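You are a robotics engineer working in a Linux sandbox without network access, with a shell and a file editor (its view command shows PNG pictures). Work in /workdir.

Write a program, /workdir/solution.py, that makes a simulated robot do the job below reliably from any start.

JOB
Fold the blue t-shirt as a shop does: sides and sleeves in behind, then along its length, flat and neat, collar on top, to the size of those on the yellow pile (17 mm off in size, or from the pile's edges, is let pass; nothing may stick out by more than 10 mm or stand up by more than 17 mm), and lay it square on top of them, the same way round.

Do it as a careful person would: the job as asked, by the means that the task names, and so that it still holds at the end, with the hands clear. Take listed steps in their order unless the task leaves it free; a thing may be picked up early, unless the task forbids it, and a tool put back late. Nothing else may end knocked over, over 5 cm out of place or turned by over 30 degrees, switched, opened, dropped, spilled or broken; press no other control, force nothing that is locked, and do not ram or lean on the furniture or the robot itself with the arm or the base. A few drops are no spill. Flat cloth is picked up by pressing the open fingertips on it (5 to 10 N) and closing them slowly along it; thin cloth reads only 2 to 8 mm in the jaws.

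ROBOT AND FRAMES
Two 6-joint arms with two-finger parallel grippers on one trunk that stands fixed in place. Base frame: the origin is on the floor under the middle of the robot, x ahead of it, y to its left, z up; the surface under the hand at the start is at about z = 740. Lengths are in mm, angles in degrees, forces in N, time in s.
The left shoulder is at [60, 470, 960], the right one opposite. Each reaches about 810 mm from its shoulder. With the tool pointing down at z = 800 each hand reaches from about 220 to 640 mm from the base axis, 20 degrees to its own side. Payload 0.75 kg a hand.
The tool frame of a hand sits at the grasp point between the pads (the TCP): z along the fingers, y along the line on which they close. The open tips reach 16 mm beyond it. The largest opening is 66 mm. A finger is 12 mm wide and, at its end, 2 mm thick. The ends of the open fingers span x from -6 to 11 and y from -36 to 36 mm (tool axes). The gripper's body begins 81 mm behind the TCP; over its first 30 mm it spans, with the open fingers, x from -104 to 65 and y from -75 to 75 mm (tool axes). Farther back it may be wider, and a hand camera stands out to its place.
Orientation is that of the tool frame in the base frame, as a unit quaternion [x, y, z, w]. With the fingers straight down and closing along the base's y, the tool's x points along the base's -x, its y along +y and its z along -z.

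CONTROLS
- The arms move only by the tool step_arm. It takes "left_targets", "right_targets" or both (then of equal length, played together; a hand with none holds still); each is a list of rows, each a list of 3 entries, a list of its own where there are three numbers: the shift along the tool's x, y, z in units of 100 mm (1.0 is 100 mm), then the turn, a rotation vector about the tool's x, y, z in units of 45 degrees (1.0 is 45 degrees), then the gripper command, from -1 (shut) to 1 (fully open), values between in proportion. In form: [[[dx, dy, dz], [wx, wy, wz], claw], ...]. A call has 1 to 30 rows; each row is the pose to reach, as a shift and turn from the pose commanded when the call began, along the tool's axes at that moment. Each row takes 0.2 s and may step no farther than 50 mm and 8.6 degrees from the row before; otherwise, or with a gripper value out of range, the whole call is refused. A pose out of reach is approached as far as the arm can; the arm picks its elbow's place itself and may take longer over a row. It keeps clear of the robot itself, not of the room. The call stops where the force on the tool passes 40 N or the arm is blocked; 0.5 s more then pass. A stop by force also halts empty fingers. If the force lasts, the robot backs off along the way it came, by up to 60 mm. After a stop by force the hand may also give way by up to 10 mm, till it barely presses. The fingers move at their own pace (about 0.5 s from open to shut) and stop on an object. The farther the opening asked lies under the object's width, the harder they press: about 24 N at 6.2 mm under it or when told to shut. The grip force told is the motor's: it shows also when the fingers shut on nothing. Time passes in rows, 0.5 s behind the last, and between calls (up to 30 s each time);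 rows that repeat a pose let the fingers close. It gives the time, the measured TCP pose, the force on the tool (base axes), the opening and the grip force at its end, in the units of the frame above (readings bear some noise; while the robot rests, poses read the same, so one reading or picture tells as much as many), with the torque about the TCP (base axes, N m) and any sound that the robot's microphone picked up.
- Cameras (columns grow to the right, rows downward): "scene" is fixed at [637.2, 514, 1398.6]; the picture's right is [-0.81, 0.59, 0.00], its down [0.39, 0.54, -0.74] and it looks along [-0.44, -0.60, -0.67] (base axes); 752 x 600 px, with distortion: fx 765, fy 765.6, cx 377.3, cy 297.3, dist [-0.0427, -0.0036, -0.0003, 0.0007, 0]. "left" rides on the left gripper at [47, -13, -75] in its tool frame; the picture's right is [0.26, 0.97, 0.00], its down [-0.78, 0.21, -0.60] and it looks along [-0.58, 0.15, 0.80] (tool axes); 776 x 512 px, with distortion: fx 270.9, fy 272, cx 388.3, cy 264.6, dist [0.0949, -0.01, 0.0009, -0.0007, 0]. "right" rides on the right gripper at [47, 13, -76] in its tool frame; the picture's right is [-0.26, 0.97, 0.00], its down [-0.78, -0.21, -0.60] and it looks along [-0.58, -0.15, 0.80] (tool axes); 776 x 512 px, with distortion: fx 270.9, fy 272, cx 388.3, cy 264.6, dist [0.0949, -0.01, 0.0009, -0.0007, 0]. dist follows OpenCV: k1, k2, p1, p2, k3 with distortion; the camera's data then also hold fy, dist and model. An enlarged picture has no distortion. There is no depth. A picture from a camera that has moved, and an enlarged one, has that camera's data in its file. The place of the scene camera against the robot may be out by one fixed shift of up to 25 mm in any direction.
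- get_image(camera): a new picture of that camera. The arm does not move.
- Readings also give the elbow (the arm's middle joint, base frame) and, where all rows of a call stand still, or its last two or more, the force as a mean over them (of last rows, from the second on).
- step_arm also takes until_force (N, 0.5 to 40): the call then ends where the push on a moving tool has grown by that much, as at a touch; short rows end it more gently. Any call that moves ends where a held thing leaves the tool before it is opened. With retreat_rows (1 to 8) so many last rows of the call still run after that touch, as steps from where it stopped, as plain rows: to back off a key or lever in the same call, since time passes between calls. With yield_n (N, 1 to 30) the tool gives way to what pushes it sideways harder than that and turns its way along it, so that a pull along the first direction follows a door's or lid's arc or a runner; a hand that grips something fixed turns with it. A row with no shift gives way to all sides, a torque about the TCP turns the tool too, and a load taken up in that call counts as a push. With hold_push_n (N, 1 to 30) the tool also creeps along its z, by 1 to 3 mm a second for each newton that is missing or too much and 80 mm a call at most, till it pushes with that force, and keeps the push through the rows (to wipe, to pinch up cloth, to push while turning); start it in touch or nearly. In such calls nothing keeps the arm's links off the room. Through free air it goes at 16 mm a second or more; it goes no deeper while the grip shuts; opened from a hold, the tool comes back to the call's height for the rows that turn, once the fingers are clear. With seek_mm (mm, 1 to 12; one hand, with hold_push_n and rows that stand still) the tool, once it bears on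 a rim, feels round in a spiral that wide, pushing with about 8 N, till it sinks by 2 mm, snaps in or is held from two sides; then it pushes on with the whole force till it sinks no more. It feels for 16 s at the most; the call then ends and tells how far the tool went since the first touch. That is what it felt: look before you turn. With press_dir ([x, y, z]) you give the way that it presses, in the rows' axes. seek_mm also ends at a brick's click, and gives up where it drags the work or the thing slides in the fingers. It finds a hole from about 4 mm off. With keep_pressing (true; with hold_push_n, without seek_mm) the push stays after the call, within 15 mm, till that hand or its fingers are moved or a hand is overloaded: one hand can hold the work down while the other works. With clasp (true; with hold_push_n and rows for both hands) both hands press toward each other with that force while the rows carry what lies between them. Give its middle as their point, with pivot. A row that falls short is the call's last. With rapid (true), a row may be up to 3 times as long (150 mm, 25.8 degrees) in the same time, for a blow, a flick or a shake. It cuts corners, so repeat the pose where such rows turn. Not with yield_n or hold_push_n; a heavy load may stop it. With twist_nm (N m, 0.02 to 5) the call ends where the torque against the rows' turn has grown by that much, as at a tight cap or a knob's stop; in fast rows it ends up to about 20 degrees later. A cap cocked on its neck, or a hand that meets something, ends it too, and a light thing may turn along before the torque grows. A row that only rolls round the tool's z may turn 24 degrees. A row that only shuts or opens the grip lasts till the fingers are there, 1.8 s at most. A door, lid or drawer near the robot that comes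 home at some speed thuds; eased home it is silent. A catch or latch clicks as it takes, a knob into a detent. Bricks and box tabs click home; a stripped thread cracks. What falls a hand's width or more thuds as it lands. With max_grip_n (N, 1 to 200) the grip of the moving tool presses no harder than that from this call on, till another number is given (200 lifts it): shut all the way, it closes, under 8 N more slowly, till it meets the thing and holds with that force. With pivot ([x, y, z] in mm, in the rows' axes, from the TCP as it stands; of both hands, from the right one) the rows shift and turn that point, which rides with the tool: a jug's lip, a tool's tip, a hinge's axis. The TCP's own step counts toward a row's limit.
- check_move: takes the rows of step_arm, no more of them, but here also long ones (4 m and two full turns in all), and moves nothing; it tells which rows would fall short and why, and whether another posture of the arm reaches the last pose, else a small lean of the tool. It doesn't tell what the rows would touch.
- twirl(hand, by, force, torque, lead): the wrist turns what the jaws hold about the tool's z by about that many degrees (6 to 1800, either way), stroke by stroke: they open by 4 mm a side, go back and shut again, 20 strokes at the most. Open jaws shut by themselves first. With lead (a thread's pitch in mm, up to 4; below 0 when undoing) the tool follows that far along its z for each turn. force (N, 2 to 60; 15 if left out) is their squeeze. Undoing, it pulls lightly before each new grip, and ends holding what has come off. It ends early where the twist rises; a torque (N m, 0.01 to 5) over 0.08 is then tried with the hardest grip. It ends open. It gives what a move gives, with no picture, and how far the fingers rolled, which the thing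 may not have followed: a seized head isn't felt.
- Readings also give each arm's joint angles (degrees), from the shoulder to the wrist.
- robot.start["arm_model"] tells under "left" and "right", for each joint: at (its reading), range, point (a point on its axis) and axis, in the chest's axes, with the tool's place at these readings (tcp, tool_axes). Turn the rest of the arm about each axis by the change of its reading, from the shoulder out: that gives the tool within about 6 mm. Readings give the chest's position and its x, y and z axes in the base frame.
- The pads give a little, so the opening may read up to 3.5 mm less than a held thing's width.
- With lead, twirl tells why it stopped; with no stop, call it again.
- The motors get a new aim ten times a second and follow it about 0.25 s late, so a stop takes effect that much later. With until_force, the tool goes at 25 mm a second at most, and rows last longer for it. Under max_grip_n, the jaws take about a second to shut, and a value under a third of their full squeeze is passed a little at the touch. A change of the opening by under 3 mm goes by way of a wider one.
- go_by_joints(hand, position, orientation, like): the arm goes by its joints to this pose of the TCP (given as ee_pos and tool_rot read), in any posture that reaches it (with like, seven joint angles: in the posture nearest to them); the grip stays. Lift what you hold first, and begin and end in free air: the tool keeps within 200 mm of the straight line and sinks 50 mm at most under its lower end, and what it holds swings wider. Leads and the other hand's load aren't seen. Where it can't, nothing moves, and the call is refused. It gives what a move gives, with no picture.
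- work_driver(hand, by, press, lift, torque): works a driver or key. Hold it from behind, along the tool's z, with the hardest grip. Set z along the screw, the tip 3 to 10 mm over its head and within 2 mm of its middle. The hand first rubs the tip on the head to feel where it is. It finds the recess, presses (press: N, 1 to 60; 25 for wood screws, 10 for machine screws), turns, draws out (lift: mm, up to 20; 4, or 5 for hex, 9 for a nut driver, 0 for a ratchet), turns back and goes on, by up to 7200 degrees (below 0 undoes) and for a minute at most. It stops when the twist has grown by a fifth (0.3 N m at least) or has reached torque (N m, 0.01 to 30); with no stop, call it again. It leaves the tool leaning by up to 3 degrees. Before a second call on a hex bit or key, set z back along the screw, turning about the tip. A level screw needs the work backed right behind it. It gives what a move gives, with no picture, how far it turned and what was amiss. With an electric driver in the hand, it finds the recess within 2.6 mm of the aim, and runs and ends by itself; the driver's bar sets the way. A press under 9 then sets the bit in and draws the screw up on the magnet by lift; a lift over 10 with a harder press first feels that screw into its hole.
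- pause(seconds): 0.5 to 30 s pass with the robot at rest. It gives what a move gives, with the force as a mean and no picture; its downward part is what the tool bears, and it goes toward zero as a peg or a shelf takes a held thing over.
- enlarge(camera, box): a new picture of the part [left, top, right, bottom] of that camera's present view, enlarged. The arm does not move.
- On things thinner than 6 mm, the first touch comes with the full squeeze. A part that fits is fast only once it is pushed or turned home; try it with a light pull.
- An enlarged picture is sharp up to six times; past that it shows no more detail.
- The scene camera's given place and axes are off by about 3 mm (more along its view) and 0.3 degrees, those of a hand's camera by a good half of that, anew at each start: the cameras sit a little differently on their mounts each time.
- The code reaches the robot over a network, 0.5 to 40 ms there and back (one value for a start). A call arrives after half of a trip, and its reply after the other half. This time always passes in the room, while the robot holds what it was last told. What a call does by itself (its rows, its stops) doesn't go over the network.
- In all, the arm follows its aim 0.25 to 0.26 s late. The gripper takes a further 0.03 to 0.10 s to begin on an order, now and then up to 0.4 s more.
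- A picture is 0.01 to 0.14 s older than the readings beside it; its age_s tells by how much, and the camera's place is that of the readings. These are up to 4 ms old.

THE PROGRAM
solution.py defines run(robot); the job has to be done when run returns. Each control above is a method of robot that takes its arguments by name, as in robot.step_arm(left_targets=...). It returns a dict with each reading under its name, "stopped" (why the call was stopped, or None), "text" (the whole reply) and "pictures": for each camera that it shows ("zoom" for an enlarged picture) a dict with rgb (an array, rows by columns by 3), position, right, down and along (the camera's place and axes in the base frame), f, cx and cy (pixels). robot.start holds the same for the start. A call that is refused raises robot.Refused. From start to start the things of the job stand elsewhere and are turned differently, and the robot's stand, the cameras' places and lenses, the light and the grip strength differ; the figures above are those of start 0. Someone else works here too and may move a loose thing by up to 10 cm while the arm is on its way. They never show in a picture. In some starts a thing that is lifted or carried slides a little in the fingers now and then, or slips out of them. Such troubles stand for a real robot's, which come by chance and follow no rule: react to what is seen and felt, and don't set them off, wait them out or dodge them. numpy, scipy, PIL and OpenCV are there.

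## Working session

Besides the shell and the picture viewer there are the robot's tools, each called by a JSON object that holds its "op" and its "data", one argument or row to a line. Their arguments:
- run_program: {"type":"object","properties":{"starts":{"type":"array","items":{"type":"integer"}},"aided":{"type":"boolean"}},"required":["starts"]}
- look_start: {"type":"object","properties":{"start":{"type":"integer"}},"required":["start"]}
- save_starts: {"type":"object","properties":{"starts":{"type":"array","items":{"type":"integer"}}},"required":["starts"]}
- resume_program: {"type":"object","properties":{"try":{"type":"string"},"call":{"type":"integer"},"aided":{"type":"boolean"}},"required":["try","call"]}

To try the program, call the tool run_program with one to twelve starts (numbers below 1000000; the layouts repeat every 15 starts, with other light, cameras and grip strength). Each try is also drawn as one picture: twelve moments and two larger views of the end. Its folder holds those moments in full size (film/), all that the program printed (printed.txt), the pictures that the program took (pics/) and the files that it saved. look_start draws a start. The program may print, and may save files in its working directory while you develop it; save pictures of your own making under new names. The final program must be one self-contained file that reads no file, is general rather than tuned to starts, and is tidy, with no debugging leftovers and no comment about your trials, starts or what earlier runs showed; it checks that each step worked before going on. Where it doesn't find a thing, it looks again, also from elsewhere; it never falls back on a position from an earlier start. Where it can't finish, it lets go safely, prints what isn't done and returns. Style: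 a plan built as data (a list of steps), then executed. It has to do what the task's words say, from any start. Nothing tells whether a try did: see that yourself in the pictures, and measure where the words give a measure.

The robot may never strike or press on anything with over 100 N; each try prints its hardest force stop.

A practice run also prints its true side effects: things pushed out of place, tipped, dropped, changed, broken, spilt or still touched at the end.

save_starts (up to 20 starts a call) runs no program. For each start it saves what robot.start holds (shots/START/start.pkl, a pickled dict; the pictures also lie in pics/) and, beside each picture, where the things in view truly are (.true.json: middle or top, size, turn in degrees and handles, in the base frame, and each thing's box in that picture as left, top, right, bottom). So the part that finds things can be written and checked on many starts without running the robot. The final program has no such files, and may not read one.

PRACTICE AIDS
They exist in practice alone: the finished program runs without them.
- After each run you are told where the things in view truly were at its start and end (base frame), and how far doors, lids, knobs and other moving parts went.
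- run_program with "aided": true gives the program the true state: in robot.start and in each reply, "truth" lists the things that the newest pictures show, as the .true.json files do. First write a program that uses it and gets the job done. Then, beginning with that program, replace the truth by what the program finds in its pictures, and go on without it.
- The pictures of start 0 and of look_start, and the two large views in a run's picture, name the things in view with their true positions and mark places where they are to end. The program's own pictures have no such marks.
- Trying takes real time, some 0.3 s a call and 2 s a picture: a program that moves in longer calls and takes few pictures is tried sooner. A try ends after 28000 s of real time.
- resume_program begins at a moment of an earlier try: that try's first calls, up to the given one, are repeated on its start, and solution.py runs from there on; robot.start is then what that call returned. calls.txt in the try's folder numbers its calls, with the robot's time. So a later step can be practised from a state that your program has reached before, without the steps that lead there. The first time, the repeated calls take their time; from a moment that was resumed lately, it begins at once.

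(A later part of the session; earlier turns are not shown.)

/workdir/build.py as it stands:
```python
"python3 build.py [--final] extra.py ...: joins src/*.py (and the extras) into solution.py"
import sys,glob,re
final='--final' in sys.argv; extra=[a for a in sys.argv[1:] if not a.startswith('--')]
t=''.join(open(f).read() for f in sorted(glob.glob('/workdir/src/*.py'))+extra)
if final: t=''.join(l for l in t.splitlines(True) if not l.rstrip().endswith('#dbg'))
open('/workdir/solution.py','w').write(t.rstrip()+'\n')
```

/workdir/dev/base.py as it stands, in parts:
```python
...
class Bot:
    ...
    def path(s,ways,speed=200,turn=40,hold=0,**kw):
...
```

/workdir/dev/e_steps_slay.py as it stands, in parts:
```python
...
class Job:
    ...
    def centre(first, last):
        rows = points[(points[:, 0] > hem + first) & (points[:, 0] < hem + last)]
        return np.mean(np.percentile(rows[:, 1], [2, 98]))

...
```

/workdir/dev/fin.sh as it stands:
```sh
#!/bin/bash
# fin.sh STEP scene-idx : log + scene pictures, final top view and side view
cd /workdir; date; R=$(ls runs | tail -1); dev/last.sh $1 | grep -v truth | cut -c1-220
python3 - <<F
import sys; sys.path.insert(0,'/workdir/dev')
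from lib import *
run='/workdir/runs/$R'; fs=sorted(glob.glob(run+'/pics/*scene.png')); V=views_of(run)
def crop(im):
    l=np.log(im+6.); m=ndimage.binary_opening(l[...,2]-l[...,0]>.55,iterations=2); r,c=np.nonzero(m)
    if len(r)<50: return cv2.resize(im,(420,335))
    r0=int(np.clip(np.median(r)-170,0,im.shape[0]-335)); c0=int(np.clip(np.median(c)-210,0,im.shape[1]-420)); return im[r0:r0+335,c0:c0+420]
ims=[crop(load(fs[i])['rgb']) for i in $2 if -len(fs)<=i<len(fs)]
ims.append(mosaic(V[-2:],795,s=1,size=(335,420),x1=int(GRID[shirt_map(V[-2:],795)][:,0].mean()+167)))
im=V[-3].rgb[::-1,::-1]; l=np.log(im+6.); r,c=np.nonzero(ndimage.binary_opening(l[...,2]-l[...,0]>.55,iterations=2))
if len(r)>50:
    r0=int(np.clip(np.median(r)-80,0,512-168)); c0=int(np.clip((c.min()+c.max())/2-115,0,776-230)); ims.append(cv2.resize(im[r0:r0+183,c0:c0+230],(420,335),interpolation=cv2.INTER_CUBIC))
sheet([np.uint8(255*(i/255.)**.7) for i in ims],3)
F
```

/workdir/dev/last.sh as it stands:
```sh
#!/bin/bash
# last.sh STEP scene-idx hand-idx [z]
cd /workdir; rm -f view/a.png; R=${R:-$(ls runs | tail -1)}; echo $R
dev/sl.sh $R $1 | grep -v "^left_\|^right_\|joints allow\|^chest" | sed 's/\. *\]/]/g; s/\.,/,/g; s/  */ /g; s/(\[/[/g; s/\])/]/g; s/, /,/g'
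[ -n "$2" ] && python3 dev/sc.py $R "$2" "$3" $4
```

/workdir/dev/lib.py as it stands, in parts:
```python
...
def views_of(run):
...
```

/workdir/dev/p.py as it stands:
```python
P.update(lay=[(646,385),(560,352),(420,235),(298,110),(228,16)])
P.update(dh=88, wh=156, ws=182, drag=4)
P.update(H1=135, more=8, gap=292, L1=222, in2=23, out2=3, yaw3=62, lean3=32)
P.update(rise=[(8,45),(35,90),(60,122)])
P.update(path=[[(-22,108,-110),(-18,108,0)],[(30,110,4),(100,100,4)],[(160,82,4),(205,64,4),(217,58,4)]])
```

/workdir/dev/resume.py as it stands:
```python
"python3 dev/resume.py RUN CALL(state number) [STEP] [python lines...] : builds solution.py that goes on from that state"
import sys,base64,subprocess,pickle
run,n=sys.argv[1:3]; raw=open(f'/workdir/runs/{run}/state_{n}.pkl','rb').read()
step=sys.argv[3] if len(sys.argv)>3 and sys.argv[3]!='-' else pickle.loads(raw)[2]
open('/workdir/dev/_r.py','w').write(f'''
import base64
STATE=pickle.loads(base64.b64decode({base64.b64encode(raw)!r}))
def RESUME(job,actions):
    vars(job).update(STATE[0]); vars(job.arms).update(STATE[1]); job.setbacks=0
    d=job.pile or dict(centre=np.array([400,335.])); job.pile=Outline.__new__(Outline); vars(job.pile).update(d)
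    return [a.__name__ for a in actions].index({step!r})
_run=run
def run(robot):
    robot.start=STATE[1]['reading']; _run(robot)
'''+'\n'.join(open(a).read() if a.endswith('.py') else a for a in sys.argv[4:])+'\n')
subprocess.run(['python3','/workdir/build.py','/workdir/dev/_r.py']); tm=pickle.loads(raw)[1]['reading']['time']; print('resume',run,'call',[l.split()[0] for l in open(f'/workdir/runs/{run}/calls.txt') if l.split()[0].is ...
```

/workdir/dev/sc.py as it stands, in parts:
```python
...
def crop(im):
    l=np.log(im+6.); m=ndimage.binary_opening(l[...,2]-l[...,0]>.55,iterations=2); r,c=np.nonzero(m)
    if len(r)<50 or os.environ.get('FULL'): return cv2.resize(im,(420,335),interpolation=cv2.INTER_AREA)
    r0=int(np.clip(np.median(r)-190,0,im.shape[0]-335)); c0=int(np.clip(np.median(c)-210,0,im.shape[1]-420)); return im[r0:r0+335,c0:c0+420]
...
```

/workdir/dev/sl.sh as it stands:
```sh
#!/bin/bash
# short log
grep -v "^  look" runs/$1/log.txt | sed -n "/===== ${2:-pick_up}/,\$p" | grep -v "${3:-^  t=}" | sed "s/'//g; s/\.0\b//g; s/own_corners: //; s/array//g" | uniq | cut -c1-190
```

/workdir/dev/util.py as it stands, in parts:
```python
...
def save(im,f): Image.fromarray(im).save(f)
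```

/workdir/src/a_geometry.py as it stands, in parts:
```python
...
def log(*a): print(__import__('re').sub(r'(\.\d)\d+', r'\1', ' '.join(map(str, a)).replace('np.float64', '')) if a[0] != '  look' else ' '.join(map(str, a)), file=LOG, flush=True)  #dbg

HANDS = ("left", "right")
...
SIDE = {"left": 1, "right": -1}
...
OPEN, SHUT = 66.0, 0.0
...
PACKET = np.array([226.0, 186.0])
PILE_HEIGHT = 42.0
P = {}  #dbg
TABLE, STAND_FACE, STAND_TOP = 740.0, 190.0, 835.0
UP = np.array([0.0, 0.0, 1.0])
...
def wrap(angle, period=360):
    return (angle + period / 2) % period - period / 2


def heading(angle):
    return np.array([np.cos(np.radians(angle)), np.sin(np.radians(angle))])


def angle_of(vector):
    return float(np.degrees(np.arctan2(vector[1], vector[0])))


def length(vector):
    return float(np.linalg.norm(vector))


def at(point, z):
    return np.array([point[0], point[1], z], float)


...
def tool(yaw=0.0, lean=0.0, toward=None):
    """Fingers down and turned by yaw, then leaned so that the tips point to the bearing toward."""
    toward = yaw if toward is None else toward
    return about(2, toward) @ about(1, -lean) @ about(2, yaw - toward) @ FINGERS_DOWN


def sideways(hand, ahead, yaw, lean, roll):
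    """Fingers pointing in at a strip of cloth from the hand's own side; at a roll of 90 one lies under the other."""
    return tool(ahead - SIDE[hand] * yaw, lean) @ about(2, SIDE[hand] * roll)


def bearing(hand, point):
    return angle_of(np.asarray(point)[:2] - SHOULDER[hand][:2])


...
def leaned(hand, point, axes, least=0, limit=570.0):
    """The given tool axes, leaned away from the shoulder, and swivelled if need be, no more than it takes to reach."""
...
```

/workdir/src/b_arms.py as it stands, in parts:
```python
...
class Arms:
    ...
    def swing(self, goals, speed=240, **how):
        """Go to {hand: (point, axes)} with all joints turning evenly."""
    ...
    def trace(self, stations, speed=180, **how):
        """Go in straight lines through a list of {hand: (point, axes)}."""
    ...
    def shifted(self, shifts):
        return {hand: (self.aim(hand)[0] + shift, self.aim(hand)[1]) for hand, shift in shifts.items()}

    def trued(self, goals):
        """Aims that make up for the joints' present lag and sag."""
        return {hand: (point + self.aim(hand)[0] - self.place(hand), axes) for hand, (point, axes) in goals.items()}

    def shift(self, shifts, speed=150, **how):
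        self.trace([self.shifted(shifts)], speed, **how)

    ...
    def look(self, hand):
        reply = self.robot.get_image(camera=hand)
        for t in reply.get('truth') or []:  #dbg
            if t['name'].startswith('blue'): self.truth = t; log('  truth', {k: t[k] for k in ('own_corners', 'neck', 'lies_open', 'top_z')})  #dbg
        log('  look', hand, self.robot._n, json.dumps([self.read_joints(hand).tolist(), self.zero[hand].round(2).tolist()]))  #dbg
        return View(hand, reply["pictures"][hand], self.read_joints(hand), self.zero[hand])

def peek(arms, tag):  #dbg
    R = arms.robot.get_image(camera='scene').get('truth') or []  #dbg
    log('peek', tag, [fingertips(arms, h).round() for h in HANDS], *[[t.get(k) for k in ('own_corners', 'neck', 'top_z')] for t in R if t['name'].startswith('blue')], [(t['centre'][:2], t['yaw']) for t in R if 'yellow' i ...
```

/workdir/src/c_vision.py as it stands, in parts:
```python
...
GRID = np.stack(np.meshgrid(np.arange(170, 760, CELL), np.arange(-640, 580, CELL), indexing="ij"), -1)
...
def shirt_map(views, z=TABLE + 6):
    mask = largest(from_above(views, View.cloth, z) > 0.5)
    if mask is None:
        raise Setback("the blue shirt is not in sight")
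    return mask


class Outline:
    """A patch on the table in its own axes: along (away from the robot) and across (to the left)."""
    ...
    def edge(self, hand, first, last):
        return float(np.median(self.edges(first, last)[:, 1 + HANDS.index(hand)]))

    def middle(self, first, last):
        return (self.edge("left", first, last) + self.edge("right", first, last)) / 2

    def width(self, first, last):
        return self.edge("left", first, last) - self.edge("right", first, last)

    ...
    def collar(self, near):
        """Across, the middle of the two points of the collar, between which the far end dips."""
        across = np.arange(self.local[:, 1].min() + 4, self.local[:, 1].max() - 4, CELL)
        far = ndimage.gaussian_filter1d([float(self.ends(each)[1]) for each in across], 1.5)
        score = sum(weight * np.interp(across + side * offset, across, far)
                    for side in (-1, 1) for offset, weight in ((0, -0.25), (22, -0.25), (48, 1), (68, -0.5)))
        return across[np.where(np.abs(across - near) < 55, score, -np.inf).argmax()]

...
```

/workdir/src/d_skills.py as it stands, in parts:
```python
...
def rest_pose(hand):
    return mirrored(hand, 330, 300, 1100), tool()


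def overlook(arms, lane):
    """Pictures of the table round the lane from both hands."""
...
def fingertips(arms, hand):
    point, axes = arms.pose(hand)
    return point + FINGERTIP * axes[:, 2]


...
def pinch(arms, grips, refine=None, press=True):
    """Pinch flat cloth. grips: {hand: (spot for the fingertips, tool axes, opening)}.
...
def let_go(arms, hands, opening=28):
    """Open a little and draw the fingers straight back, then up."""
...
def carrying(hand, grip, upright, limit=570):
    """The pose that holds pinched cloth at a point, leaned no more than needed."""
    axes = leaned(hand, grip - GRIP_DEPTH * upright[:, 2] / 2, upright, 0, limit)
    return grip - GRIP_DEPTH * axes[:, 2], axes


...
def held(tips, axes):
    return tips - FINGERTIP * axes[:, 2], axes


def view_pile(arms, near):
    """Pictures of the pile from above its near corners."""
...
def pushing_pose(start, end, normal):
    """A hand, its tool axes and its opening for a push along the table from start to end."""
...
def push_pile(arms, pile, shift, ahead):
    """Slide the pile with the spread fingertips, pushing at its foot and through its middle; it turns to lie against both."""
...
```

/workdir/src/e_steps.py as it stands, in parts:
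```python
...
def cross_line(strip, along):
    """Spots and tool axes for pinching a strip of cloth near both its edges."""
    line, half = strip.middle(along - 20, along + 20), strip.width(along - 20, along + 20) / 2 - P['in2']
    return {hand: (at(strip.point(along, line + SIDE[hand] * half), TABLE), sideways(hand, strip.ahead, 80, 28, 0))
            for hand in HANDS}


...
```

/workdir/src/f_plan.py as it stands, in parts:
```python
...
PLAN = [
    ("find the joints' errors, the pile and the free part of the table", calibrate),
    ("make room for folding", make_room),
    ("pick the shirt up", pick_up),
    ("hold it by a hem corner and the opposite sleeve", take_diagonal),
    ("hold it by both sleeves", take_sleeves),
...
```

```bash
cd /workdir; cat > dev/e1.py <<'F'
def show_done(job):
    arms, pile = job.arms, job.pile
    arms.swing({'right': rest_pose('right'), 'left': rest_pose('left')})
    arms.swing({'right': (np.array([pile.centre[0] + 10, pile.centre[1] - 235, 857]), tool(75, 55))}); arms.look('right'); arms.swing({'right': rest_pose('right')})
    done = Outline(shirt_map(view_pile(arms, pile.centre), TABLE + PILE_HEIGHT + 14), pile.ahead)
    log('done', done.centre - pile.centre, done.size, 'widths', [round(done.width(a, a + 10)) for a in range(15, 210, 45)]); peek(arms, 'done')

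def push_left(arms, pile, shift, ahead):
    way = angle_of(shift)
    normal = way - wrap(way - ahead, 90)
    half = PACKET[round((normal - ahead) / 90) % 2] / 2 + 8
    touch = pile.centre - heading(way) * half / heading(way - normal)[0]
    start, end = touch - 20 * heading(way), touch + shift + 5 * heading(way)
    hand, axes, opening = pushing_pose(start, end, normal)
    arms.swing({hand: carrying(hand, at(start, TABLE + 150), axes)}, jaws=opening)
    arms.trace([{hand: held(at(start, TABLE + 38), axes)}], 120)
    arms.shift({hand: at(start, TABLE + 13) - fingertips(arms, hand)}, 60)
    arms.shift({hand: at(end - start, 0)}, 70)
    log('pushed', hand, axes[:, 2], opening, fingertips(arms, hand), end); peek(arms, 'pushed')
    arms.trace([arms.shifted({hand: at(-18 * heading(way), 10)}), {hand: carrying(hand, at(end - 62 * heading(way), TABLE + 150), axes)}], 120)
    arms.swing({hand: rest_pose(hand)}, jaws=OPEN)

def under(job):
    arms = job.arms
    job.pile = Outline((np.abs(GRID[..., 0] - 400) < 115) & (np.abs(GRID[..., 1] - 246) < 95), 0)
    push_pile(arms, job.pile, np.array([P['xc'] - 400., 0]), 0); job.pile.centre = np.array([P['xc'], 246.])
    arms.swing({'left': rest_pose('left')})
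    spot = at((232, 17), TABLE)
    axes = leaned('right', spot + 10 * UP, tool(0, -12), 0, 590)
    pinch(arms, {'right': (spot, axes, 64)}); log('width', arms.reading['right_width'])
    def station(x, h): return {'right': carrying('right', at((x, 17), TABLE + h), tool(0, 0))}
    arms.trace([station(*s) for s in P['up']], 120); peek(arms, 'up')
    push_left(arms, job.pile, np.array([0, 17 - 246.]), 0); job.pile.centre = np.array([P['xc'], 17.])
    arms.trace([station(*s) for s in P['down']], 110); log('width', arms.reading['right_width'])
    let_go(arms, ['right'], 64); arms.swing({'right': rest_pose('right')}); peek(arms, 'laid')

def fold(job):
    arms, pile = job.arms, job.pile
    views = overlook(arms, 17)
    top = TABLE + PILE_HEIGHT
    strip = Outline(shirt_map(views, top + 6) & (GRID[..., 0] < pile.centre[0] + 112), 0)
    log('strip', strip.near, strip.size, [(round(strip.middle(a, a + 10)), round(strip.width(a, a + 10))) for a in range(15, 240, 45)])
    grips = cross_line(strip, P['LEN'] - P['L1'])
    pinch(arms, {hand: (at(spot, top), axes, 64) for hand, (spot, axes) in grips.items()})
    log('widths', [arms.reading[h + '_width'] for h in HANDS]); peek(arms, 'pinched')
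    half = length(grips["left"][0] - grips["right"][0]) / 2 + P['out2']
    far = pile.centre + PACKET[0] / 2 * pile.axes[0]
    def station(on, height):
        return {hand: carrying(hand, at(far + (on, SIDE[hand] * half), TABLE + height), sideways(hand, 0, 76, 32, 0)) for hand in HANDS}
    for k, part in enumerate(P['roll']):
        arms.trace([arms.trued(station(*s)) if k else station(*s) for s in part], 110); peek(arms, 'roll%d' % k); log('widths', [arms.reading[h + '_width'] for h in HANDS])
    let_go(arms, HANDS, 50)
P.update(xc=355, up=[(245, 60), (310, 170), (420, 255), (490, 275)], down=[(420, 255), (320, 180), (255, 100), (236, 62)])
P.update(LEN=434, L1=238, in2=30, out2=2, roll=[[(-45, 100), (0, 150), (75, 175)], [(80, 172)], [(20, 166), (-40, 150)], [(-110, 125), (-170, 95)], [(-205, 72), (-222, 62)]])
PLAN[:] = [('x', f) for f in (under, fold, show_done)]
F
python3 dev/resume.py 090_start7 64 under dev/p.py dev/e1.py
```

```text
resume 090_start7 call ['164', '165', '166'] under
```

{"op": "resume_program", "data": {
  "try": "090_start7",
  "call": 166,
  "aided": true
}}

```text
start 7: the program ran to its end; ended at 330 s after 22 calls; force stops 1, the hardest at 40 N; side effects: tee pile was pushed out of place; boat tee is still touched; picture: runs/099_start7/film.png
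truly, at the start (base frame, mm): blue t-shirt middle [423.0, 50.0, 768.0], its own corners (two of the hem, then the upper outer ends) [[493.0, 16.0, 742.0], [396.0, 16.0, 741.0], [459.0, 129.0, 741.0], [460.0, 83.0, 777.0]], the middle of its top edge [447.0, 87.0, 769.0], 22% lying open; folded yellow t-shirt middle [399.0, 338.0, 771.0], turned -90.0 degrees; folded yellow t-shirt middle [409.0, 341.0, 750.0], turned -93.0 degrees; red tape gun middle [539.0, -306.0, 769.0], turned 10.0 degrees
truly, at the end (base frame, mm): blue t-shirt middle [522.0, 25.0, 832.0], its own corners (two of the hem, then the upper outer ends) [[456.0, 45.0, 868.0], [484.0, 39.0, 979.0], [548.0, 106.0, 741.0], [529.0, -12.0, 741.0]], the middle of its top edge [631.0, 45.0, 743.0], 20% lying open; folded yellow t-shirt middle [380.0, 55.0, 750.0], turned -91.0 degrees; folded yellow t-shirt middle [371.0, 53.0, 771.0], turned -88.0 degrees; light switch rocker middle [734.0, 270.0, 1193.0], turned to 7.0 degrees (shut -7.0, open 7.0); red tape gun middle [539.0, -306.0, 769.0], turned 10.0 degrees
truly, parts that move: brown carton left wall turns from 90 (shut) to 0 (open) degrees: 2 at the start, 2 to 2 on the way, 2 at the end; brown carton left bottom flap turns from 90 (shut) to 0 (open) degrees: 0 at the start, 0 to 0 on the way, 0 at the end; brown carton left top flap turns from 90 (shut) to 0 (open) degrees: 0 at the start, 0 to 0 on the way, 0 at the end; brown carton front bottom flap turns from 90 (shut) to 0 (open) degrees: 0 at the start, 0 to 0 on the way, 0 at the end; brown carton front top flap turns from 90 (shut) to 0 (open) degrees: 0 at the start, 0 to 0 on the way, 0 at the end; light switch rocker turns from -7 (shut) to 7 (open) degrees: 7 at the start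, 7 to 7 on the way, 7 at the end
x: a move was stopped
```

```bash
cd /workdir; dev/fin.sh under "[1,2,3,4,5,6,7,8,9,10]"
```

```text
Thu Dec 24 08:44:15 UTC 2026
099_start7
===== under call 1 t 286.3
peek push [[539,250,753],[ 333,-301,1080]] [[[206,-4,742],[219,54,748],[550,107,741],[528,-3,741]],[626,41,742],769] [[400,246],-90)]
pushed left [-0.2 0. -1] 66 [479.8 250.4 744.6] [481. 246]
pinch miss {right: [-1.5,-0.8,6.8]}
width 7.8
peek up [[ 330,302,1075],[491,20,992]] [[[453,48,870],[483,40,979],[550,107,741],[525,-4,741]],[625,39,742],1018] [[353,246],-87)]
STOP stopped in row 21 (left hand): the force on the tool passed its limit at 40 N (the readings are from after the stop); the commanded pose is now the measured one [stopped in row 21 (left
SETBACK a move was stopped
peek setback [[365,147,752],[491,19,991]] [[[456,45,868],[484,39,979],[548,106,741],[529,-12,741]],[631,45,743],1018] [[371,53],-88)]Traceback (most recent call last):
  File "<stdin>", line 9, in <module>
  File "<string>", line 494, in shirt_map
lib.Setback: the blue shirt is not in sight
```

View /workdir/view/a.png

```text
The path /workdir/view/a.png does not exist. Please provide a valid path.
```

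```bash
cd /workdir; cat dev/sc.py dev/lib.py dev/last.sh; cat runs/099_start7/log.txt | cut -c1-200 | tail -32; python3 dev/sc.py 099_start7 "[0,1,2]" ""
```

```text
"python3 dev/sc.py RUN [scene idx list] [hand idx list] z : scene pictures + top views"
import sys; sys.path.insert(0,'/workdir/dev')
from lib import *
run='/workdir/runs/'+sys.argv[1]
fs=sorted(glob.glob(run+'/pics/*scene.png'))
idx=[i for i in eval(sys.argv[2]) if -len(fs)<=i<len(fs)]
def crop(im):
    l=np.log(im+6.); m=ndimage.binary_opening(l[...,2]-l[...,0]>.55,iterations=2); r,c=np.nonzero(m)
    if len(r)<50 or os.environ.get('FULL'): return cv2.resize(im,(420,335),interpolation=cv2.INTER_AREA)
    r0=int(np.clip(np.median(r)-190,0,im.shape[0]-335)); c0=int(np.clip(np.median(c)-210,0,im.shape[1]-420)); return im[r0:r0+335,c0:c0+420]
ims=[crop(load(fs[i])['rgb']) for i in idx]
N=[os.path.basename(fs[i]) for i in idx]
if len(sys.argv)>3 and sys.argv[3]:
    V=views_of(run)
    for g in eval(sys.argv[3]):
        if not -len(V)<=g[0]<len(V): continue
        vs=[V[i] for i in g]; z=float(sys.argv[4]) if len(sys.argv)>4 else 750
        ims.append(mosaic(vs,z)); N.append(vs[0].n)
if not ims: ims=[cv2.resize(np.array(Image.open(sorted(glob.glob(run+'/film/*.png'))[-1]).convert('RGB'))[:,70:570],(420,335))]
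sheet([np.uint8(255*(i/255.)**.75) for i in ims],min(3,len(ims)),names=N+['end'])
import sys,os,glob,json,re,numpy as np,cv2,runpy
from PIL import Image
sys.path.insert(0,'/workdir/dev')
from util import load,save
_c=os.getcwd(); os.chdir('/tmp')
exec(''.join(open(f).read() for f in sorted(glob.glob('/workdir/src/*.py'))))
os.chdir(_c)
def log(*a): print(*a)
def views_of(run):
    "views of a try, from its log"
    L=[(m.group(1),int(m.group(2)),json.loads(m.group(3))) for m in re.finditer(r'look (\w+) (\d+) (.*)',open(run+'/log.txt').read())]
    fs=sorted(f for f in glob.glob(run+'/pics/*.png') if re.search(r'\d_(left|right).png',f))[-len(L):]
    V=[]
    for f,(h,n,(q,z)) in zip(fs,L):
        assert h in f,(f,h)
        v=View(h,load(f),np.array(q),np.array(z)); v.n=n; v.f=f; V.append(v)
    return V
def top(v,z=742,xr=(170,720),yr=(-450,450),s=1.5,dim=True):
    xs=np.arange(xr[1],xr[0],-s); ys=np.arange(yr[1],yr[0],-s)
    P=np.stack(list(np.meshgrid(xs,ys,indexing='ij'))+[np.full((len(xs),len(ys)),z)],-1)
    c,r,ok=v.project(P); im=cv2.remap(v.rgb,np.float32(c),np.float32(r),cv2.INTER_LINEAR)
    if dim: im[~ok]=im[~ok]//2
    for x in range(200,800,100): cv2.line(im,(0,int((xr[1]-x)/s)),(8,int((xr[1]-x)/s)),(0,255,0)); cv2.putText(im,str(x),(9,int((xr[1]-x)/s)+4),0,.35,(0,255,0))
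    for y in range(-600,700,100): cv2.line(im,(int((yr[1]-y)/s),0),(int((yr[1]-y)/s),8),(0,255,0)); cv2.putText(im,str(y),(int((yr[1]-y)/s)-10,18),0,.35,(0,255,0))
    return im
def raw(v,k=.5): return cv2.resize(v.rgb[::-1,::-1],None,fx=k,fy=k,interpolation=cv2.INTER_AREA)
def sheet(ims,cols,out='/workdir/view/a.png',names=None):
    w=max(i.shape[1] for i in ims); h=max(i.shape[0] for i in ims); M=np.zeros((h*((len(ims)+cols-1)//cols),w*cols,3),np.uint8)
    for i,im in enumerate(ims):
        im=np.ascontiguousarray(im)
        if names: cv2.putText(im,str(names[i]),(30,im.shape[0]-5),0,.45,(255,255,0),1)
        M[(i//cols)*h:(i//cols)*h+im.shape[0],(i%cols)*w:(i%cols)*w+im.shape[1]]=im
    save(M,out)
def mosaic(vs,z=750,s=1.5,size=(335,420),yc=None,x1=700):
    if yc is None:
        try: yc=GRID[shirt_map(vs,z)][:,1].mean()
        except Setback: yc=0
    xs=x1-s*np.arange(size[0]); ys=yc+s*size[1]/2-s*np.arange(size[1])
    Pn=np.stack(list(np.meshgrid(xs,ys,indexing='ij'))+[np.full(size,z)],-1); T=np.zeros(size+(3,)); W=np.zeros(size)
    for v in vs:
        c,r,ok=v.project(Pn); d=np.linalg.norm(Pn-v.position,axis=-1); w=ok*((v.position[2]-z)/d)**30/d**2
        T+=w[...,None]*cv2.remap(v.rgb,np.float32(c),np.float32(r),cv2.INTER_CUBIC); W+=w
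    im=np.uint8(T/np.maximum(W,1e-300)[...,None])
    for x in range(200,800,50): cv2.line(im,(0,int((x1-x)/s)),(6,int((x1-x)/s)),(0,255,0)); x%100 or cv2.putText(im,str(x),(7,int((x1-x)/s)+4),0,.35,(0,120,0))
    for y in range(-600,700,50): cv2.line(im,(int((ys[0]-y)/s),0),(int((ys[0]-y)/s),6),(0,255,0)); y%100 or cv2.putText(im,str(y),(int((ys[0]-y)/s)-10,16),0,.35,(0,120,0))
    return im
#!/bin/bash
# last.sh STEP scene-idx hand-idx [z]
cd /workdir; rm -f view/a.png; R=${R:-$(ls runs | tail -1)}; echo $R
dev/sl.sh $R $1 | grep -v "^left_\|^right_\|joints allow\|^chest" | sed 's/\. *\]/]/g; s/\.,/,/g; s/  */ /g; s/(\[/[/g; s/\])/]/g; s/, /,/g'
[ -n "$2" ] && python3 dev/sc.py $R "$2" "$3" $4
===== under call 1 t 286.3
  t=289.0 r=1 #2 r [ 330. -300. 1100.] err [ 3.1 -0.7 -4.2] rot 1 w 66.0 F [0.6, 0.8, 0.0] q [32. -7. 91.  0. 97. 32.]
  t=289.0 r=1 #2 l [542. 246. 902.] err [-1.6  3.3 -9.4] rot 1 w 64.8 F [-8.2, 4.3, -0.8] q [-23.  44.  53.  -4.  89. -23.]
  t=290.9 r=2 #3 l [544. 246. 794.] err [-2.7  4.  -8.1] rot 1 w 64.8 F [-2.8, 0.7, 1.2] q [-23.  55.  53.  -4.  81. -22.]
  t=291.8 r=2 #4 l [547. 242. 777.] err [-4.5  7.7 -8. ] rot 2 w 64.8 F [-6.9, 3.8, 1.9] q [-24.  58.  51.  -4.  80. -23.]
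peek push [array([539., 250., 753.]), array([ 333., -301., 1080.])] [[[206.0, -4.0, 742.0], [219.0, 54.0, 748.0], [550.0, 107.0, 741.0], [528.0, -3.0, 741.0]], [626.0, 41.0, 742.0], 769.0] [([400.0, 2
  t=293.9 r=5 #6 l [487. 242. 777.] err [ -3.5   8.3 -16.5] rot 2 w 64.8 F [7.0, -3.2, -3.4] q [-26.  46.  75.  -5.  68. -24.]
pushed left [-0.2  0.  -1. ] 66.0 [479.8 250.4 744.6] [481. 246.]
  t=296.1 r=7 #7 l [505. 246. 902.] err [ -6.7   1.  -23.1] rot 3 w 64.8 F [0.9, 0.5, -3.1] q [-25.  39.  62.  -4.  88. -25.]
  t=298.5 r=7 #8 l [ 330.  300. 1100.] err [ 1.8  2.1 -8.6] rot 1 w 64.8 F [3.9, -2.2, 2.9] q [-32.  -7.  91.   0.  97. -32.]
  t=299.2 r=8 #9 l [ 330.  300. 1100.] err [ 1.8  2.1 -8.6] rot 1 w 64.8 F [3.8, -2.4, 2.0] q [-32.  -7.  91.   0.  97. -32.]
  t=302.1 r=9 #10 r [235.  17. 831.] err [ 1.3 -8.3 -6.2] rot 2 w 66.0 F [-2.6, -6.5, 0.9] q [66. 44. 66. 11. 74. 62.]
  t=303.0 r=9 #11 r [235.  17. 796.] err [ 4.6 -1.9 -2.9] rot 1 w 66.0 F [0.2, 1.6, 1.8] q [66. 47. 68. 12. 70. 62.]
  t=303.7 r=10 #12 r [231.  19. 814.] err [  2.4  -6.4 -18.6] rot 2 w 66.0 F [3.4, 6.5, -1.3] q [67. 46. 67. 12. 72. 62.]
  t=305.8 r=14 #13 r [231.  19. 763.] err [ 3.  -3.4 -0.1] rot 1 w 63.1 F [-0.5, -1.7, 4.7] q [67. 51. 68. 12. 66. 61.]
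  t=306.5 r=17 #14 r [231.  19. 759.] err [ 3.1 -2.7  3.9] rot 0 w 63.1 F [-0.8, -3.1, 8.8] q [67. 51. 68. 12. 66. 61.]
pinch miss {'right': array([-1.5, -0.8,  6.8])}
  t=313.8 r=41 #15 r [231.  19. 759.] err [ 3.3 -2.4  2.9] rot 0 w 7.8 F [0.2, -1.0, 9.9] q [67. 51. 68. 12. 66. 61.]
width 7.8
  t=318.1 r=57 #16 r [ 485.   11. 1024.] err [ -0.6   1.4 -19.6] rot 2 w 7.7 F [2.4, 3.5, 0.9] q [49. 33. 57. -0. 50. 49.]
peek up [array([ 330.,  302., 1075.]), array([491.,  20., 992.])] [[[453.0, 48.0, 870.0], [483.0, 40.0, 979.0], [550.0, 107.0, 741.0], [525.0, -4.0, 741.0]], [625.0, 39.0, 742.0], 1018.0] [([353.0, 24
  t=321.7 r=66 #18 l [355. 373. 900.] err [-1.3 -0.9 -1.1] rot 1 w 64.8 F [1.0, 0.1, 2.1] q [  1.   0. 128. -36.  58. 112.]
  t=323.6 r=71 #19 l [355. 375. 792.] err [-2.2 -0.8 -1.8] rot 1 w 64.8 F [-0.8, -0.7, 2.0] q [  1.  18. 133. -49.  41. 132.]
  t=324.5 r=74 #20 l [357. 376. 769.] err [-5.7 -0.4 -3.2] rot 1 w 64.8 F [-2.9, -0.7, 1.0] q [  1.  23. 132. -53.  39. 138.]
  t=329.1 r=88 #21 l [357. 122. 769.] err [ 8.6 32.1 -0. ] rot 2 w 64.8 F [1.7, -2.3, -2.0] q [-40.  32. 112. -56.  27.  99.]
STOP stopped in row 21 (left hand): the force on the tool passed its limit at 40 N (the readings are from after the stop); the commanded pose is now the measured one ['stopped in row 21 (left hand): t
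SETBACK a move was stopped
peek setback [array([365., 147., 752.]), array([491.,  19., 991.])] [[[456.0, 45.0, 868.0], [484.0, 39.0, 979.0], [548.0, 106.0, 741.0], [529.0, -12.0, 741.0]], [631.0, 45.0, 743.0], 1018.0] [([371.0,
```

View /workdir/view/a.png

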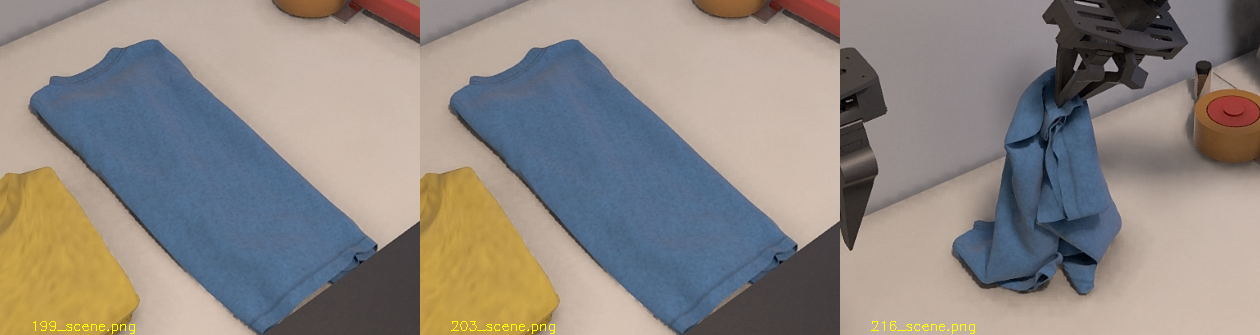

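```bash
cd /workdir; cat > dev/e2.py <<'F'
exec(open('/workdir/dev/e1.py').read()) if 0 else None
def slide(job):
    arms = job.arms
    job.pile = pile = Outline((np.abs(GRID[..., 0] - 400) < 115) & (np.abs(GRID[..., 1] - 246) < 95), 0)
    push_pile(arms, job.pile, np.array([P['xc'] - 400., 0]), 0); job.pile.centre = np.array([P['xc'], 246.])
    strip = Outline((np.abs(GRID[..., 0] - 416) < 217) & (np.abs(GRID[..., 1] - 17) < 85), 0)
    grips = cross_line(strip, strip.size[0] - P['L1'])
    pinch(arms, {hand: (spot, axes, 64) for hand, (spot, axes) in grips.items()})
    log('widths', [arms.reading[h + '_width'] for h in HANDS])
    half = length(grips["left"][0] - grips["right"][0]) / 2 + P['out2']
    def station(x, y, height):
        spots = {hand: at((x, y + SIDE[hand] * half), TABLE + height) for hand in HANDS}
        yaws = {hand: max(70, SIDE[hand] * (0 - bearing(hand, spots[hand]))) for hand in HANDS}
        return {hand: carrying(hand, spots[hand], sideways(hand, 0, yaws[hand], 32, 0), 590) for hand in HANDS}
    for k, part in enumerate(P['roll']):
        arms.trace([arms.trued(station(*s)) if k else station(*s) for s in part], 100); peek(arms, 'roll%d' % k); log('widths', [arms.reading[h + '_width'] for h in HANDS])
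    let_go(arms, HANDS, 50)
P.update(xc=345, roll=[[(420, 17, 60), (470, 17, 125), (520, 17, 178)], [(515, 120, 180)], [(482, 246, 180)], [(440, 246, 170), (400, 246, 155)], [(340, 246, 125), (285, 246, 95)], [(250, 246, 72), (236, 246, 62)]])
PLAN[:] = [('x', f) for f in (slide, show_done)]
F
python3 dev/resume.py 090_start7 64 slide dev/p.py dev/e1.py dev/e2.py
```

```text
resume 090_start7 call ['164', '165', '166'] slide
```

{"op": "resume_program", "data": {
  "try": "090_start7",
  "call": 166,
  "aided": true
}}

```text
start 7: the program ran to its end; ended at 352 s after 36 calls; force stops 0; side effects: tee pile was pushed out of place; picture: runs/100_start7/film.png
truly, at the start (base frame, mm): blue t-shirt middle [423.0, 50.0, 768.0], its own corners (two of the hem, then the upper outer ends) [[493.0, 16.0, 742.0], [396.0, 16.0, 741.0], [459.0, 129.0, 741.0], [460.0, 83.0, 777.0]], the middle of its top edge [447.0, 87.0, 769.0], 22% lying open; folded yellow t-shirt middle [399.0, 338.0, 771.0], turned -90.0 degrees; folded yellow t-shirt middle [409.0, 341.0, 750.0], turned -93.0 degrees; red tape gun middle [539.0, -306.0, 769.0], turned 10.0 degrees
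truly, at the end (base frame, mm): blue t-shirt middle [319.0, 243.0, 795.0], its own corners (two of the hem, then the upper outer ends) [[385.0, 196.0, 796.0], [383.0, 320.0, 786.0], [405.0, 286.0, 784.0], [378.0, 238.0, 785.0]], the middle of its top edge [440.0, 249.0, 784.0], 30% lying open; brown carton left wall middle [345.0, -455.0, 749.0], turned to 2.0 degrees (shut 90.0, open 0.0); brown carton left bottom flap middle [255.0, -455.0, 749.0], turned to 0.0 degrees (shut 90.0, open 0.0); brown carton left top flap middle [435.0, -455.0, 749.0], turned to 0.0 degrees (shut 90.0, open 0.0); folded yellow t-shirt middle [353.0, 249.0, 750.0], turned -90.0 degrees; red tape gun middle [539.0, -306.0, 769.0], turned 10.0 degrees; brown carton middle [345.0, -490.0, 742.0], turned -90.0 degrees; brown carton front bottom flap middle [251.0, -490.0, 742.0], turned to 0.0 degrees (shut 90.0, open 0.0); brown carton front top flap middle [439.0, -490.0, 742.0], turned to 0.0 degrees (shut 90.0, open 0.0)
truly, parts that move: brown carton left wall turns from 90 (shut) to 0 (open) degrees: 2 at the start, 2 to 2 on the way, 2 at the end; brown carton left bottom flap turns from 90 (shut) to 0 (open) degrees: 0 at the start, 0 to 0 on the way, 0 at the end; brown carton left top flap turns from 90 (shut) to 0 (open) degrees: 0 at the start, 0 to 0 on the way, 0 at the end; brown carton front bottom flap turns from 90 (shut) to 0 (open) degrees: 0 at the start, 0 to 0 on the way, 0 at the end; brown carton front top flap turns from 90 (shut) to 0 (open) degrees: 0 at the start, 0 to 0 on the way, 0 at the end; light switch rocker turns from -7 (shut) to 7 (open) degrees: 7 at the start, 7 to 7 on the way, 7 at the end
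```

```bash
cd /workdir; dev/fin.sh slide "[1,2,3,4,5,6,7]"
```

```text
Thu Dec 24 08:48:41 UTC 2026
100_start7
===== slide call 1 t 286.3
peek push [[540,249,752],[ 333,-301,1080]] [[[206,-4,742],[219,54,748],[550,107,741],[528,-3,741]],[626,41,742],769] [[400,246],-90)]
pushed left [-0.2 0. -1] 66 [471.1 249. 745.5] [471. 246]
pinch miss {left: [1. ,1.3,5.3],right: [-0.8,2.3,9.8]}
widths [6.1,6.8]
peek roll0 [[515,70,902],[516,-36,903]] [[[485,-25,742],[483,71,747],[525,98,741],[499,21,760]],[613,39,742],928] [[344,246],-87)]
widths [4.9,6.6]
peek roll1 [[518,170,909],[521,63,912]] [[[511,84,745],[497,165,750],[531,174,741],[519,119,763]],[621,126,742],935] [[344,246],-87)]
widths [4.9,6.6]
peek roll2 [[482,298,923],[478,197,916]] [[[488,241,757],[464,304,762],[487,286,747],[489,251,770]],[571,249,742],948] [[344,246],-87)]
widths [4.9,6.6]
peek roll3 [[400,304,895],[402,192,878]] [[[490,232,749],[463,311,750],[484,301,741],[476,269,760]],[548,275,742],918] [[343,246],-87)]
widths [4.9,6.6]
peek roll4 [[287,299,838],[292,189,842]] [[[424,197,795],[425,320,786],[444,286,784],[417,238,786]],[473,249,768],863] [[343,245],-87)]
widths [4.8,6.6]
peek roll5 [[232,300,800],[241,192,799]] [[[385,197,797],[383,320,786],[405,286,784],[378,238,785]],[439,250,784],826] [[343,245],-87)]
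widths [4.9,6.6]
===== show_done call 28 t 337.4
done [-19. -12] [238. 210] widths [166,176,188,204,204]
peek done [[ 301,288,1119],[ 331,-300,1073]] [[[385,196,796],[383,320,786],[405,286,784],[378,238,785]],[440,249,784],818] [[343,245],-87)]
===== end call 37
```

View /workdir/view/a.png

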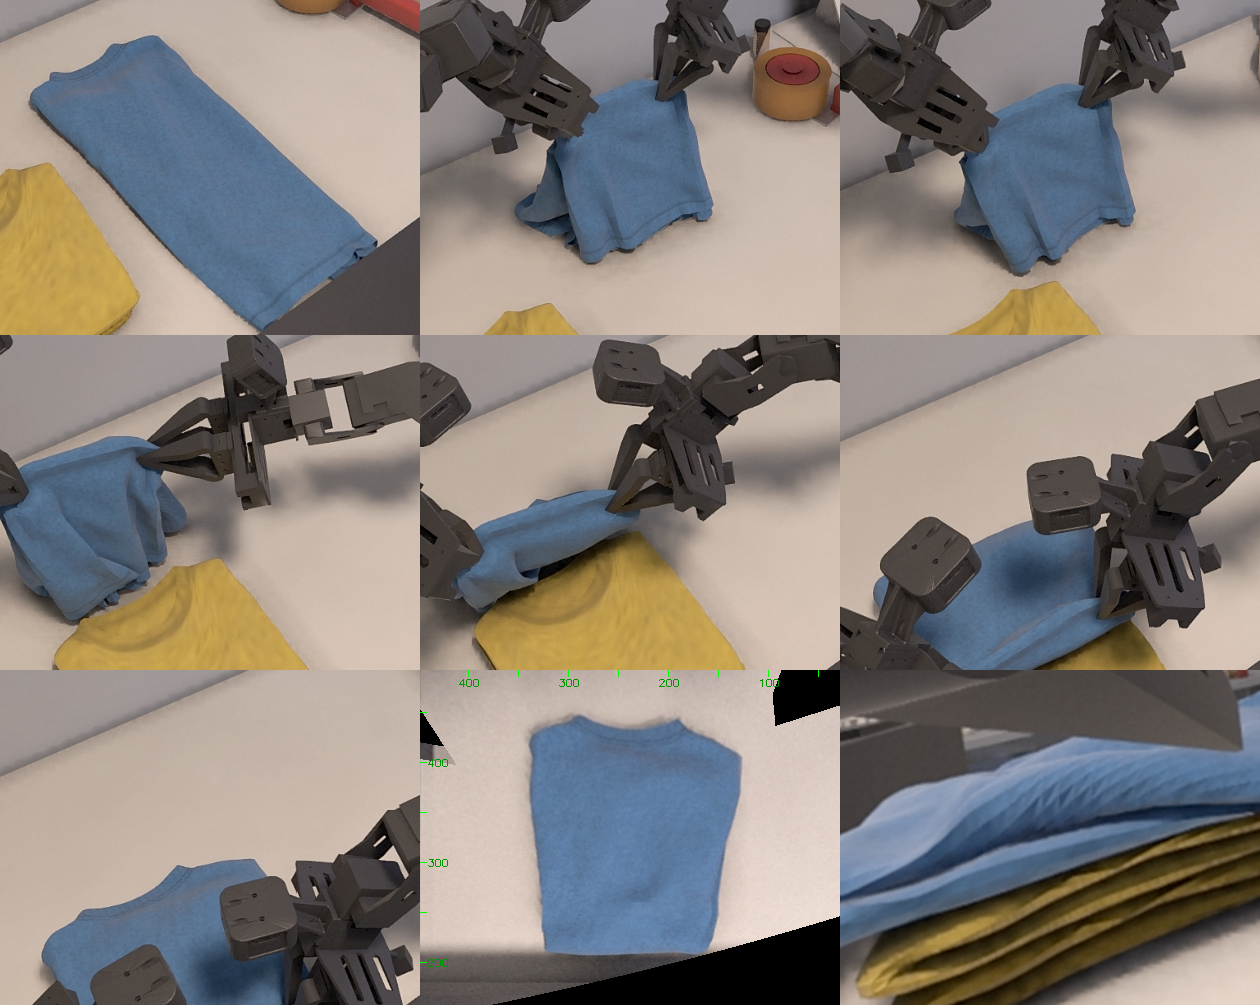

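```bash
cd /workdir; ls runs/100_start7/film; python3 - <<'F'
from PIL import Image
im=Image.open('runs/100_start7/film.png'); print(im.size)
w,h=im.size
im.crop((0,int(h*0.6),w,h)).save('view/a.png')
F
```

```text
00_286s.png
01_286s.png
02_292s.png
03_314s.png
04_317s.png
05_319s.png
06_325s.png
07_328s.png
08_330s.png
09_349s.png
10_352s.png
11_352s.png
(1280, 1000)
```

View /workdir/view/a.png

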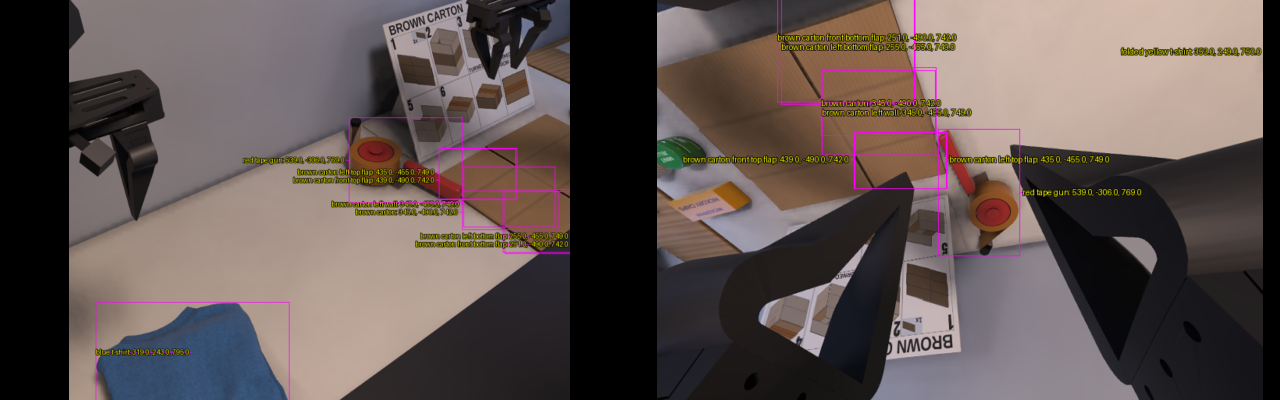

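```bash
cd /workdir; ls runs/099_start7/film runs/099_start7/pics | tail -22; tail -5 runs/099_start7/calls.txt; python3 - <<'F'
from PIL import Image
import glob
fs=sorted(glob.glob('runs/099_start7/film/*.png'))[-4:-1]+sorted(glob.glob('runs/099_start7/pics/*scene.png'))[-1:]
M=Image.new('RGB',(1280,960))
for i,f in enumerate(fs): M.paste(Image.open(f).convert('RGB').resize((640,480)),(640*(i%2),480*(i//2)))
M.save('view/a.png')
F
```

```text
00_286s.png
01_286s.png
02_286s.png
03_292s.png
04_292s.png
05_314s.png
06_314s.png
07_318s.png
08_318s.png
09_330s.png
10_330s.png
11_330s.png

runs/099_start7/pics:
199_scene.json
199_scene.png
203_scene.json
203_scene.png
216_scene.json
216_scene.png
222_scene.json
222_scene.png
184 323.6 s step_arm
185 324.5 s step_arm
186 329.1 s step_arm
187 329.8 s go_by_joints
188 329.8 s get_image
```

View /workdir/view/a.png

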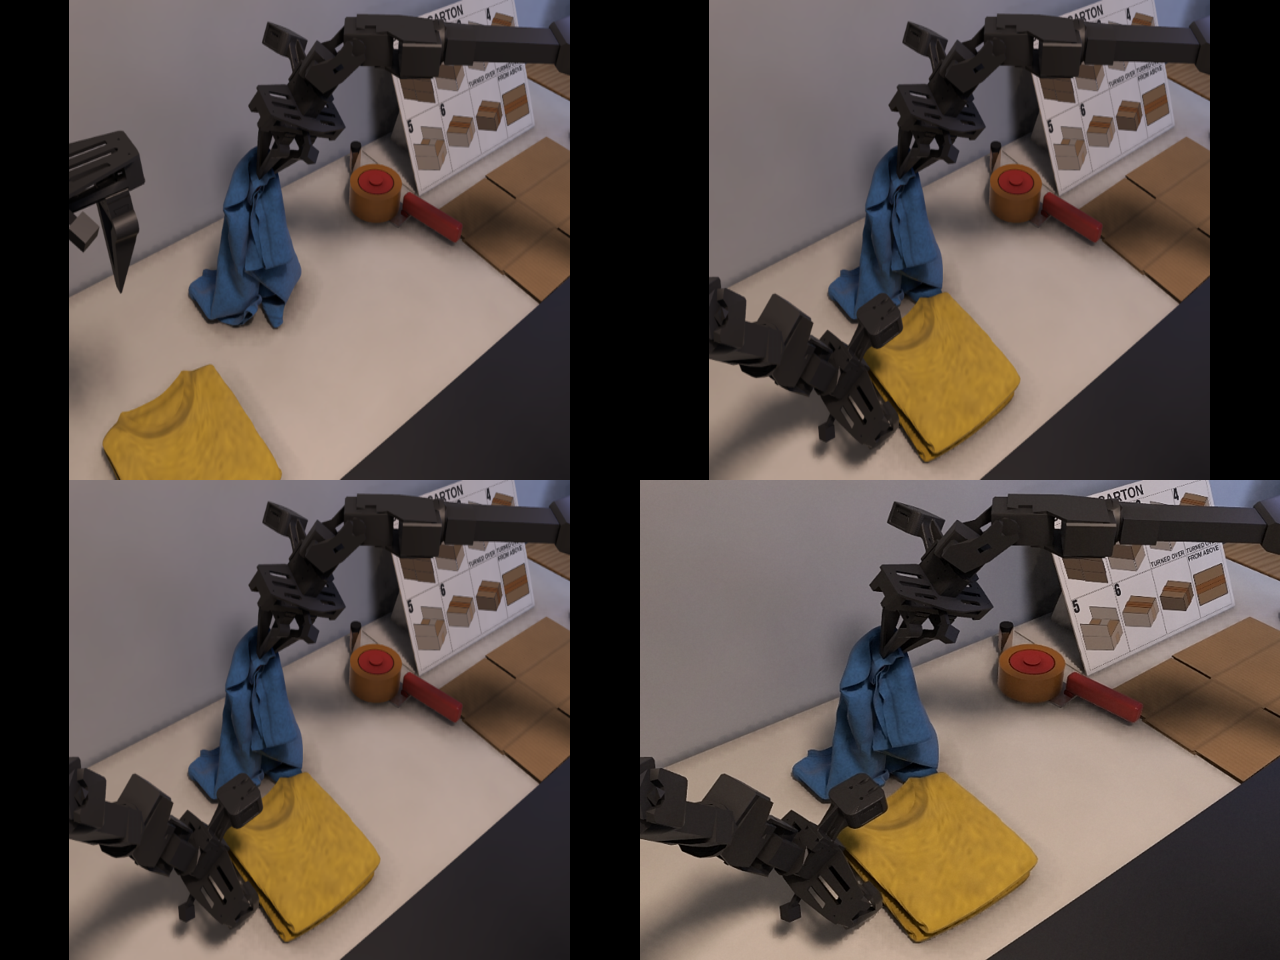

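```bash
cd /workdir; grep -h "^flat\|^tuck\|^done" runs/09[0-8]*/log.txt | cut -c1-220; python3 - <<'F'
import sys; sys.path.insert(0,'/workdir/dev')
from lib import *
for run,z,sl in (('100_start7',792,slice(-2,None)),('098_start7',752,slice(-2,None))):
    V=views_of('/workdir/runs/'+run)[sl]
    o=Outline(shirt_map(V,z),0); L=o.size[0]
    c=o.collar(o.middle(40,80))
    print(run,o.near,o.size,'collar',c,[(a,round(o.edge('left',L-a-5,L-a+5)-c),round(o.edge('right',L-a-5,L-a+5)-c)) for a in (45,70,100,130,160,200)])
V=views_of('/workdir/runs/097_start7')[:4]
o=Outline(shirt_map(V),0); L=o.size[0]; c=o.collar(o.middle(40,80))
print(o.near,o.size,'collar',c,[(a,round(o.edge('left',L-a-5,L-a+5)-c),round(o.edge('right',L-a-5,L-a+5)-c)) for a in (45,70,100,130,160,200,240,300,360,400)])
F
```

```text
flat 179.0 [444. 404.] collar 40.0 0.0 left [170, 172, 176, 178, 180, 207, 238, 165] right [-138, -136, -134, -134, -134, -143, -157, -144]
tuck {'left': array([578., 123., 740.]), 'right': array([220.,  85., 740.])} 4
flat 193.0 [432. 286.] collar 44.0 0.0 left [96, 93, 99, 104, 108, 114, 122, 130] right [-116, -116, -116, -118, -118, -135, -150, -102]
tuck {'right': array([588., -48., 740.]), 'left': array([220., -48., 740.])} 9.3
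flat 199.0 [436. 192.] collar 34.0 0.0 left [86, 92, 98, 102, 104, 108, 114, 120] right [-70, -70, -68, -68, -65, -62, -64, -66]
flat 199.0 [436. 192.] collar 34.0 0.0 left [86, 92, 98, 102, 104, 108, 115, 120] right [-70, -70, -68, -68, -66, -62, -65, -66]
done [  1. -10.] [240. 228.] widths [176, 198, 208, 208, 214]
flat 199.0 [434. 192.] collar 32.0 0.0 left [86, 92, 98, 102, 104, 108, 115, 120] right [-70, -70, -68, -68, -66, -62, -65, -66]
flat 181.0 [444. 406.] collar 40.0 0.0 left [172, 173, 176, 178, 180, 207, 235, 167] right [-136, -134, -134, -134, -132, -143, -158, -136]
tuck [590. -43. 740.] [220. -52. 740.] 4
flat 193.0 [442. 304.] collar 4.0 0.0 left [150, 156, 153, 131, 149, 77, 231, 163] right [-67, -64, -62, -61, -58, -52, -50, -54]
tuck [586. 124. 740.] [224.  80. 740.] 4
flat 191.0 [444. 412.] collar 38.0 0.0 left [170, 172, 176, 177, 178, 205, 234, 165] right [-134, -134, -136, -136, -136, -151, -168, -140]
tuck [602. -45. 740.] [226. -52. 740.] 4
flat 199.0 [444. 300.] collar 32.0 0.0 left [150, 154, 160, 164, 168, 199, 230, 160] right [-66, -66, -62, -60, -58, -56, -58, -56]
tuck [596. 116. 740.] [226.  82. 740.] 4
flat 203.0 [444. 190.] collar 10.0 0.0 left [92, 98, 102, 106, 111, 116, 122, 126] right [-62, -62, -60, -60, -58, -54, -52, -51]
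flat 199.0 [434. 192.] collar 32.0 0.0 left [86, 92, 98, 102, 104, 108, 115, 120] right [-70, -70, -68, -68, -65, -62, -64, -66]
done [-14.  -9.] [246. 254.] widths [160, 184, 220, 244, 236]
flat 199.0 [434. 192.] collar 32.0 0.0 left [86, 92, 98, 102, 104, 108, 115, 120] right [-70, -70, -68, -68, -65, -62, -65, -66]
done [-8.3 -4.7] [255.1 248.3] widths [166, 186, 206, 212, 228]
100_start7 207.0 [240. 210.] collar 240.00000000000003 [(45, 96, -110), (70, 98, -110), (100, 96, -104), (130, 92, -96), (160, 88, -90), (200, 86, -88)]Traceback (most recent call last):
  File "<stdin>", line 7, in <module>
  File "<string>", line 525, in edge
  File "<string>", line 521, in edges
lib.Setback: the shirt is shorter than it should be
```

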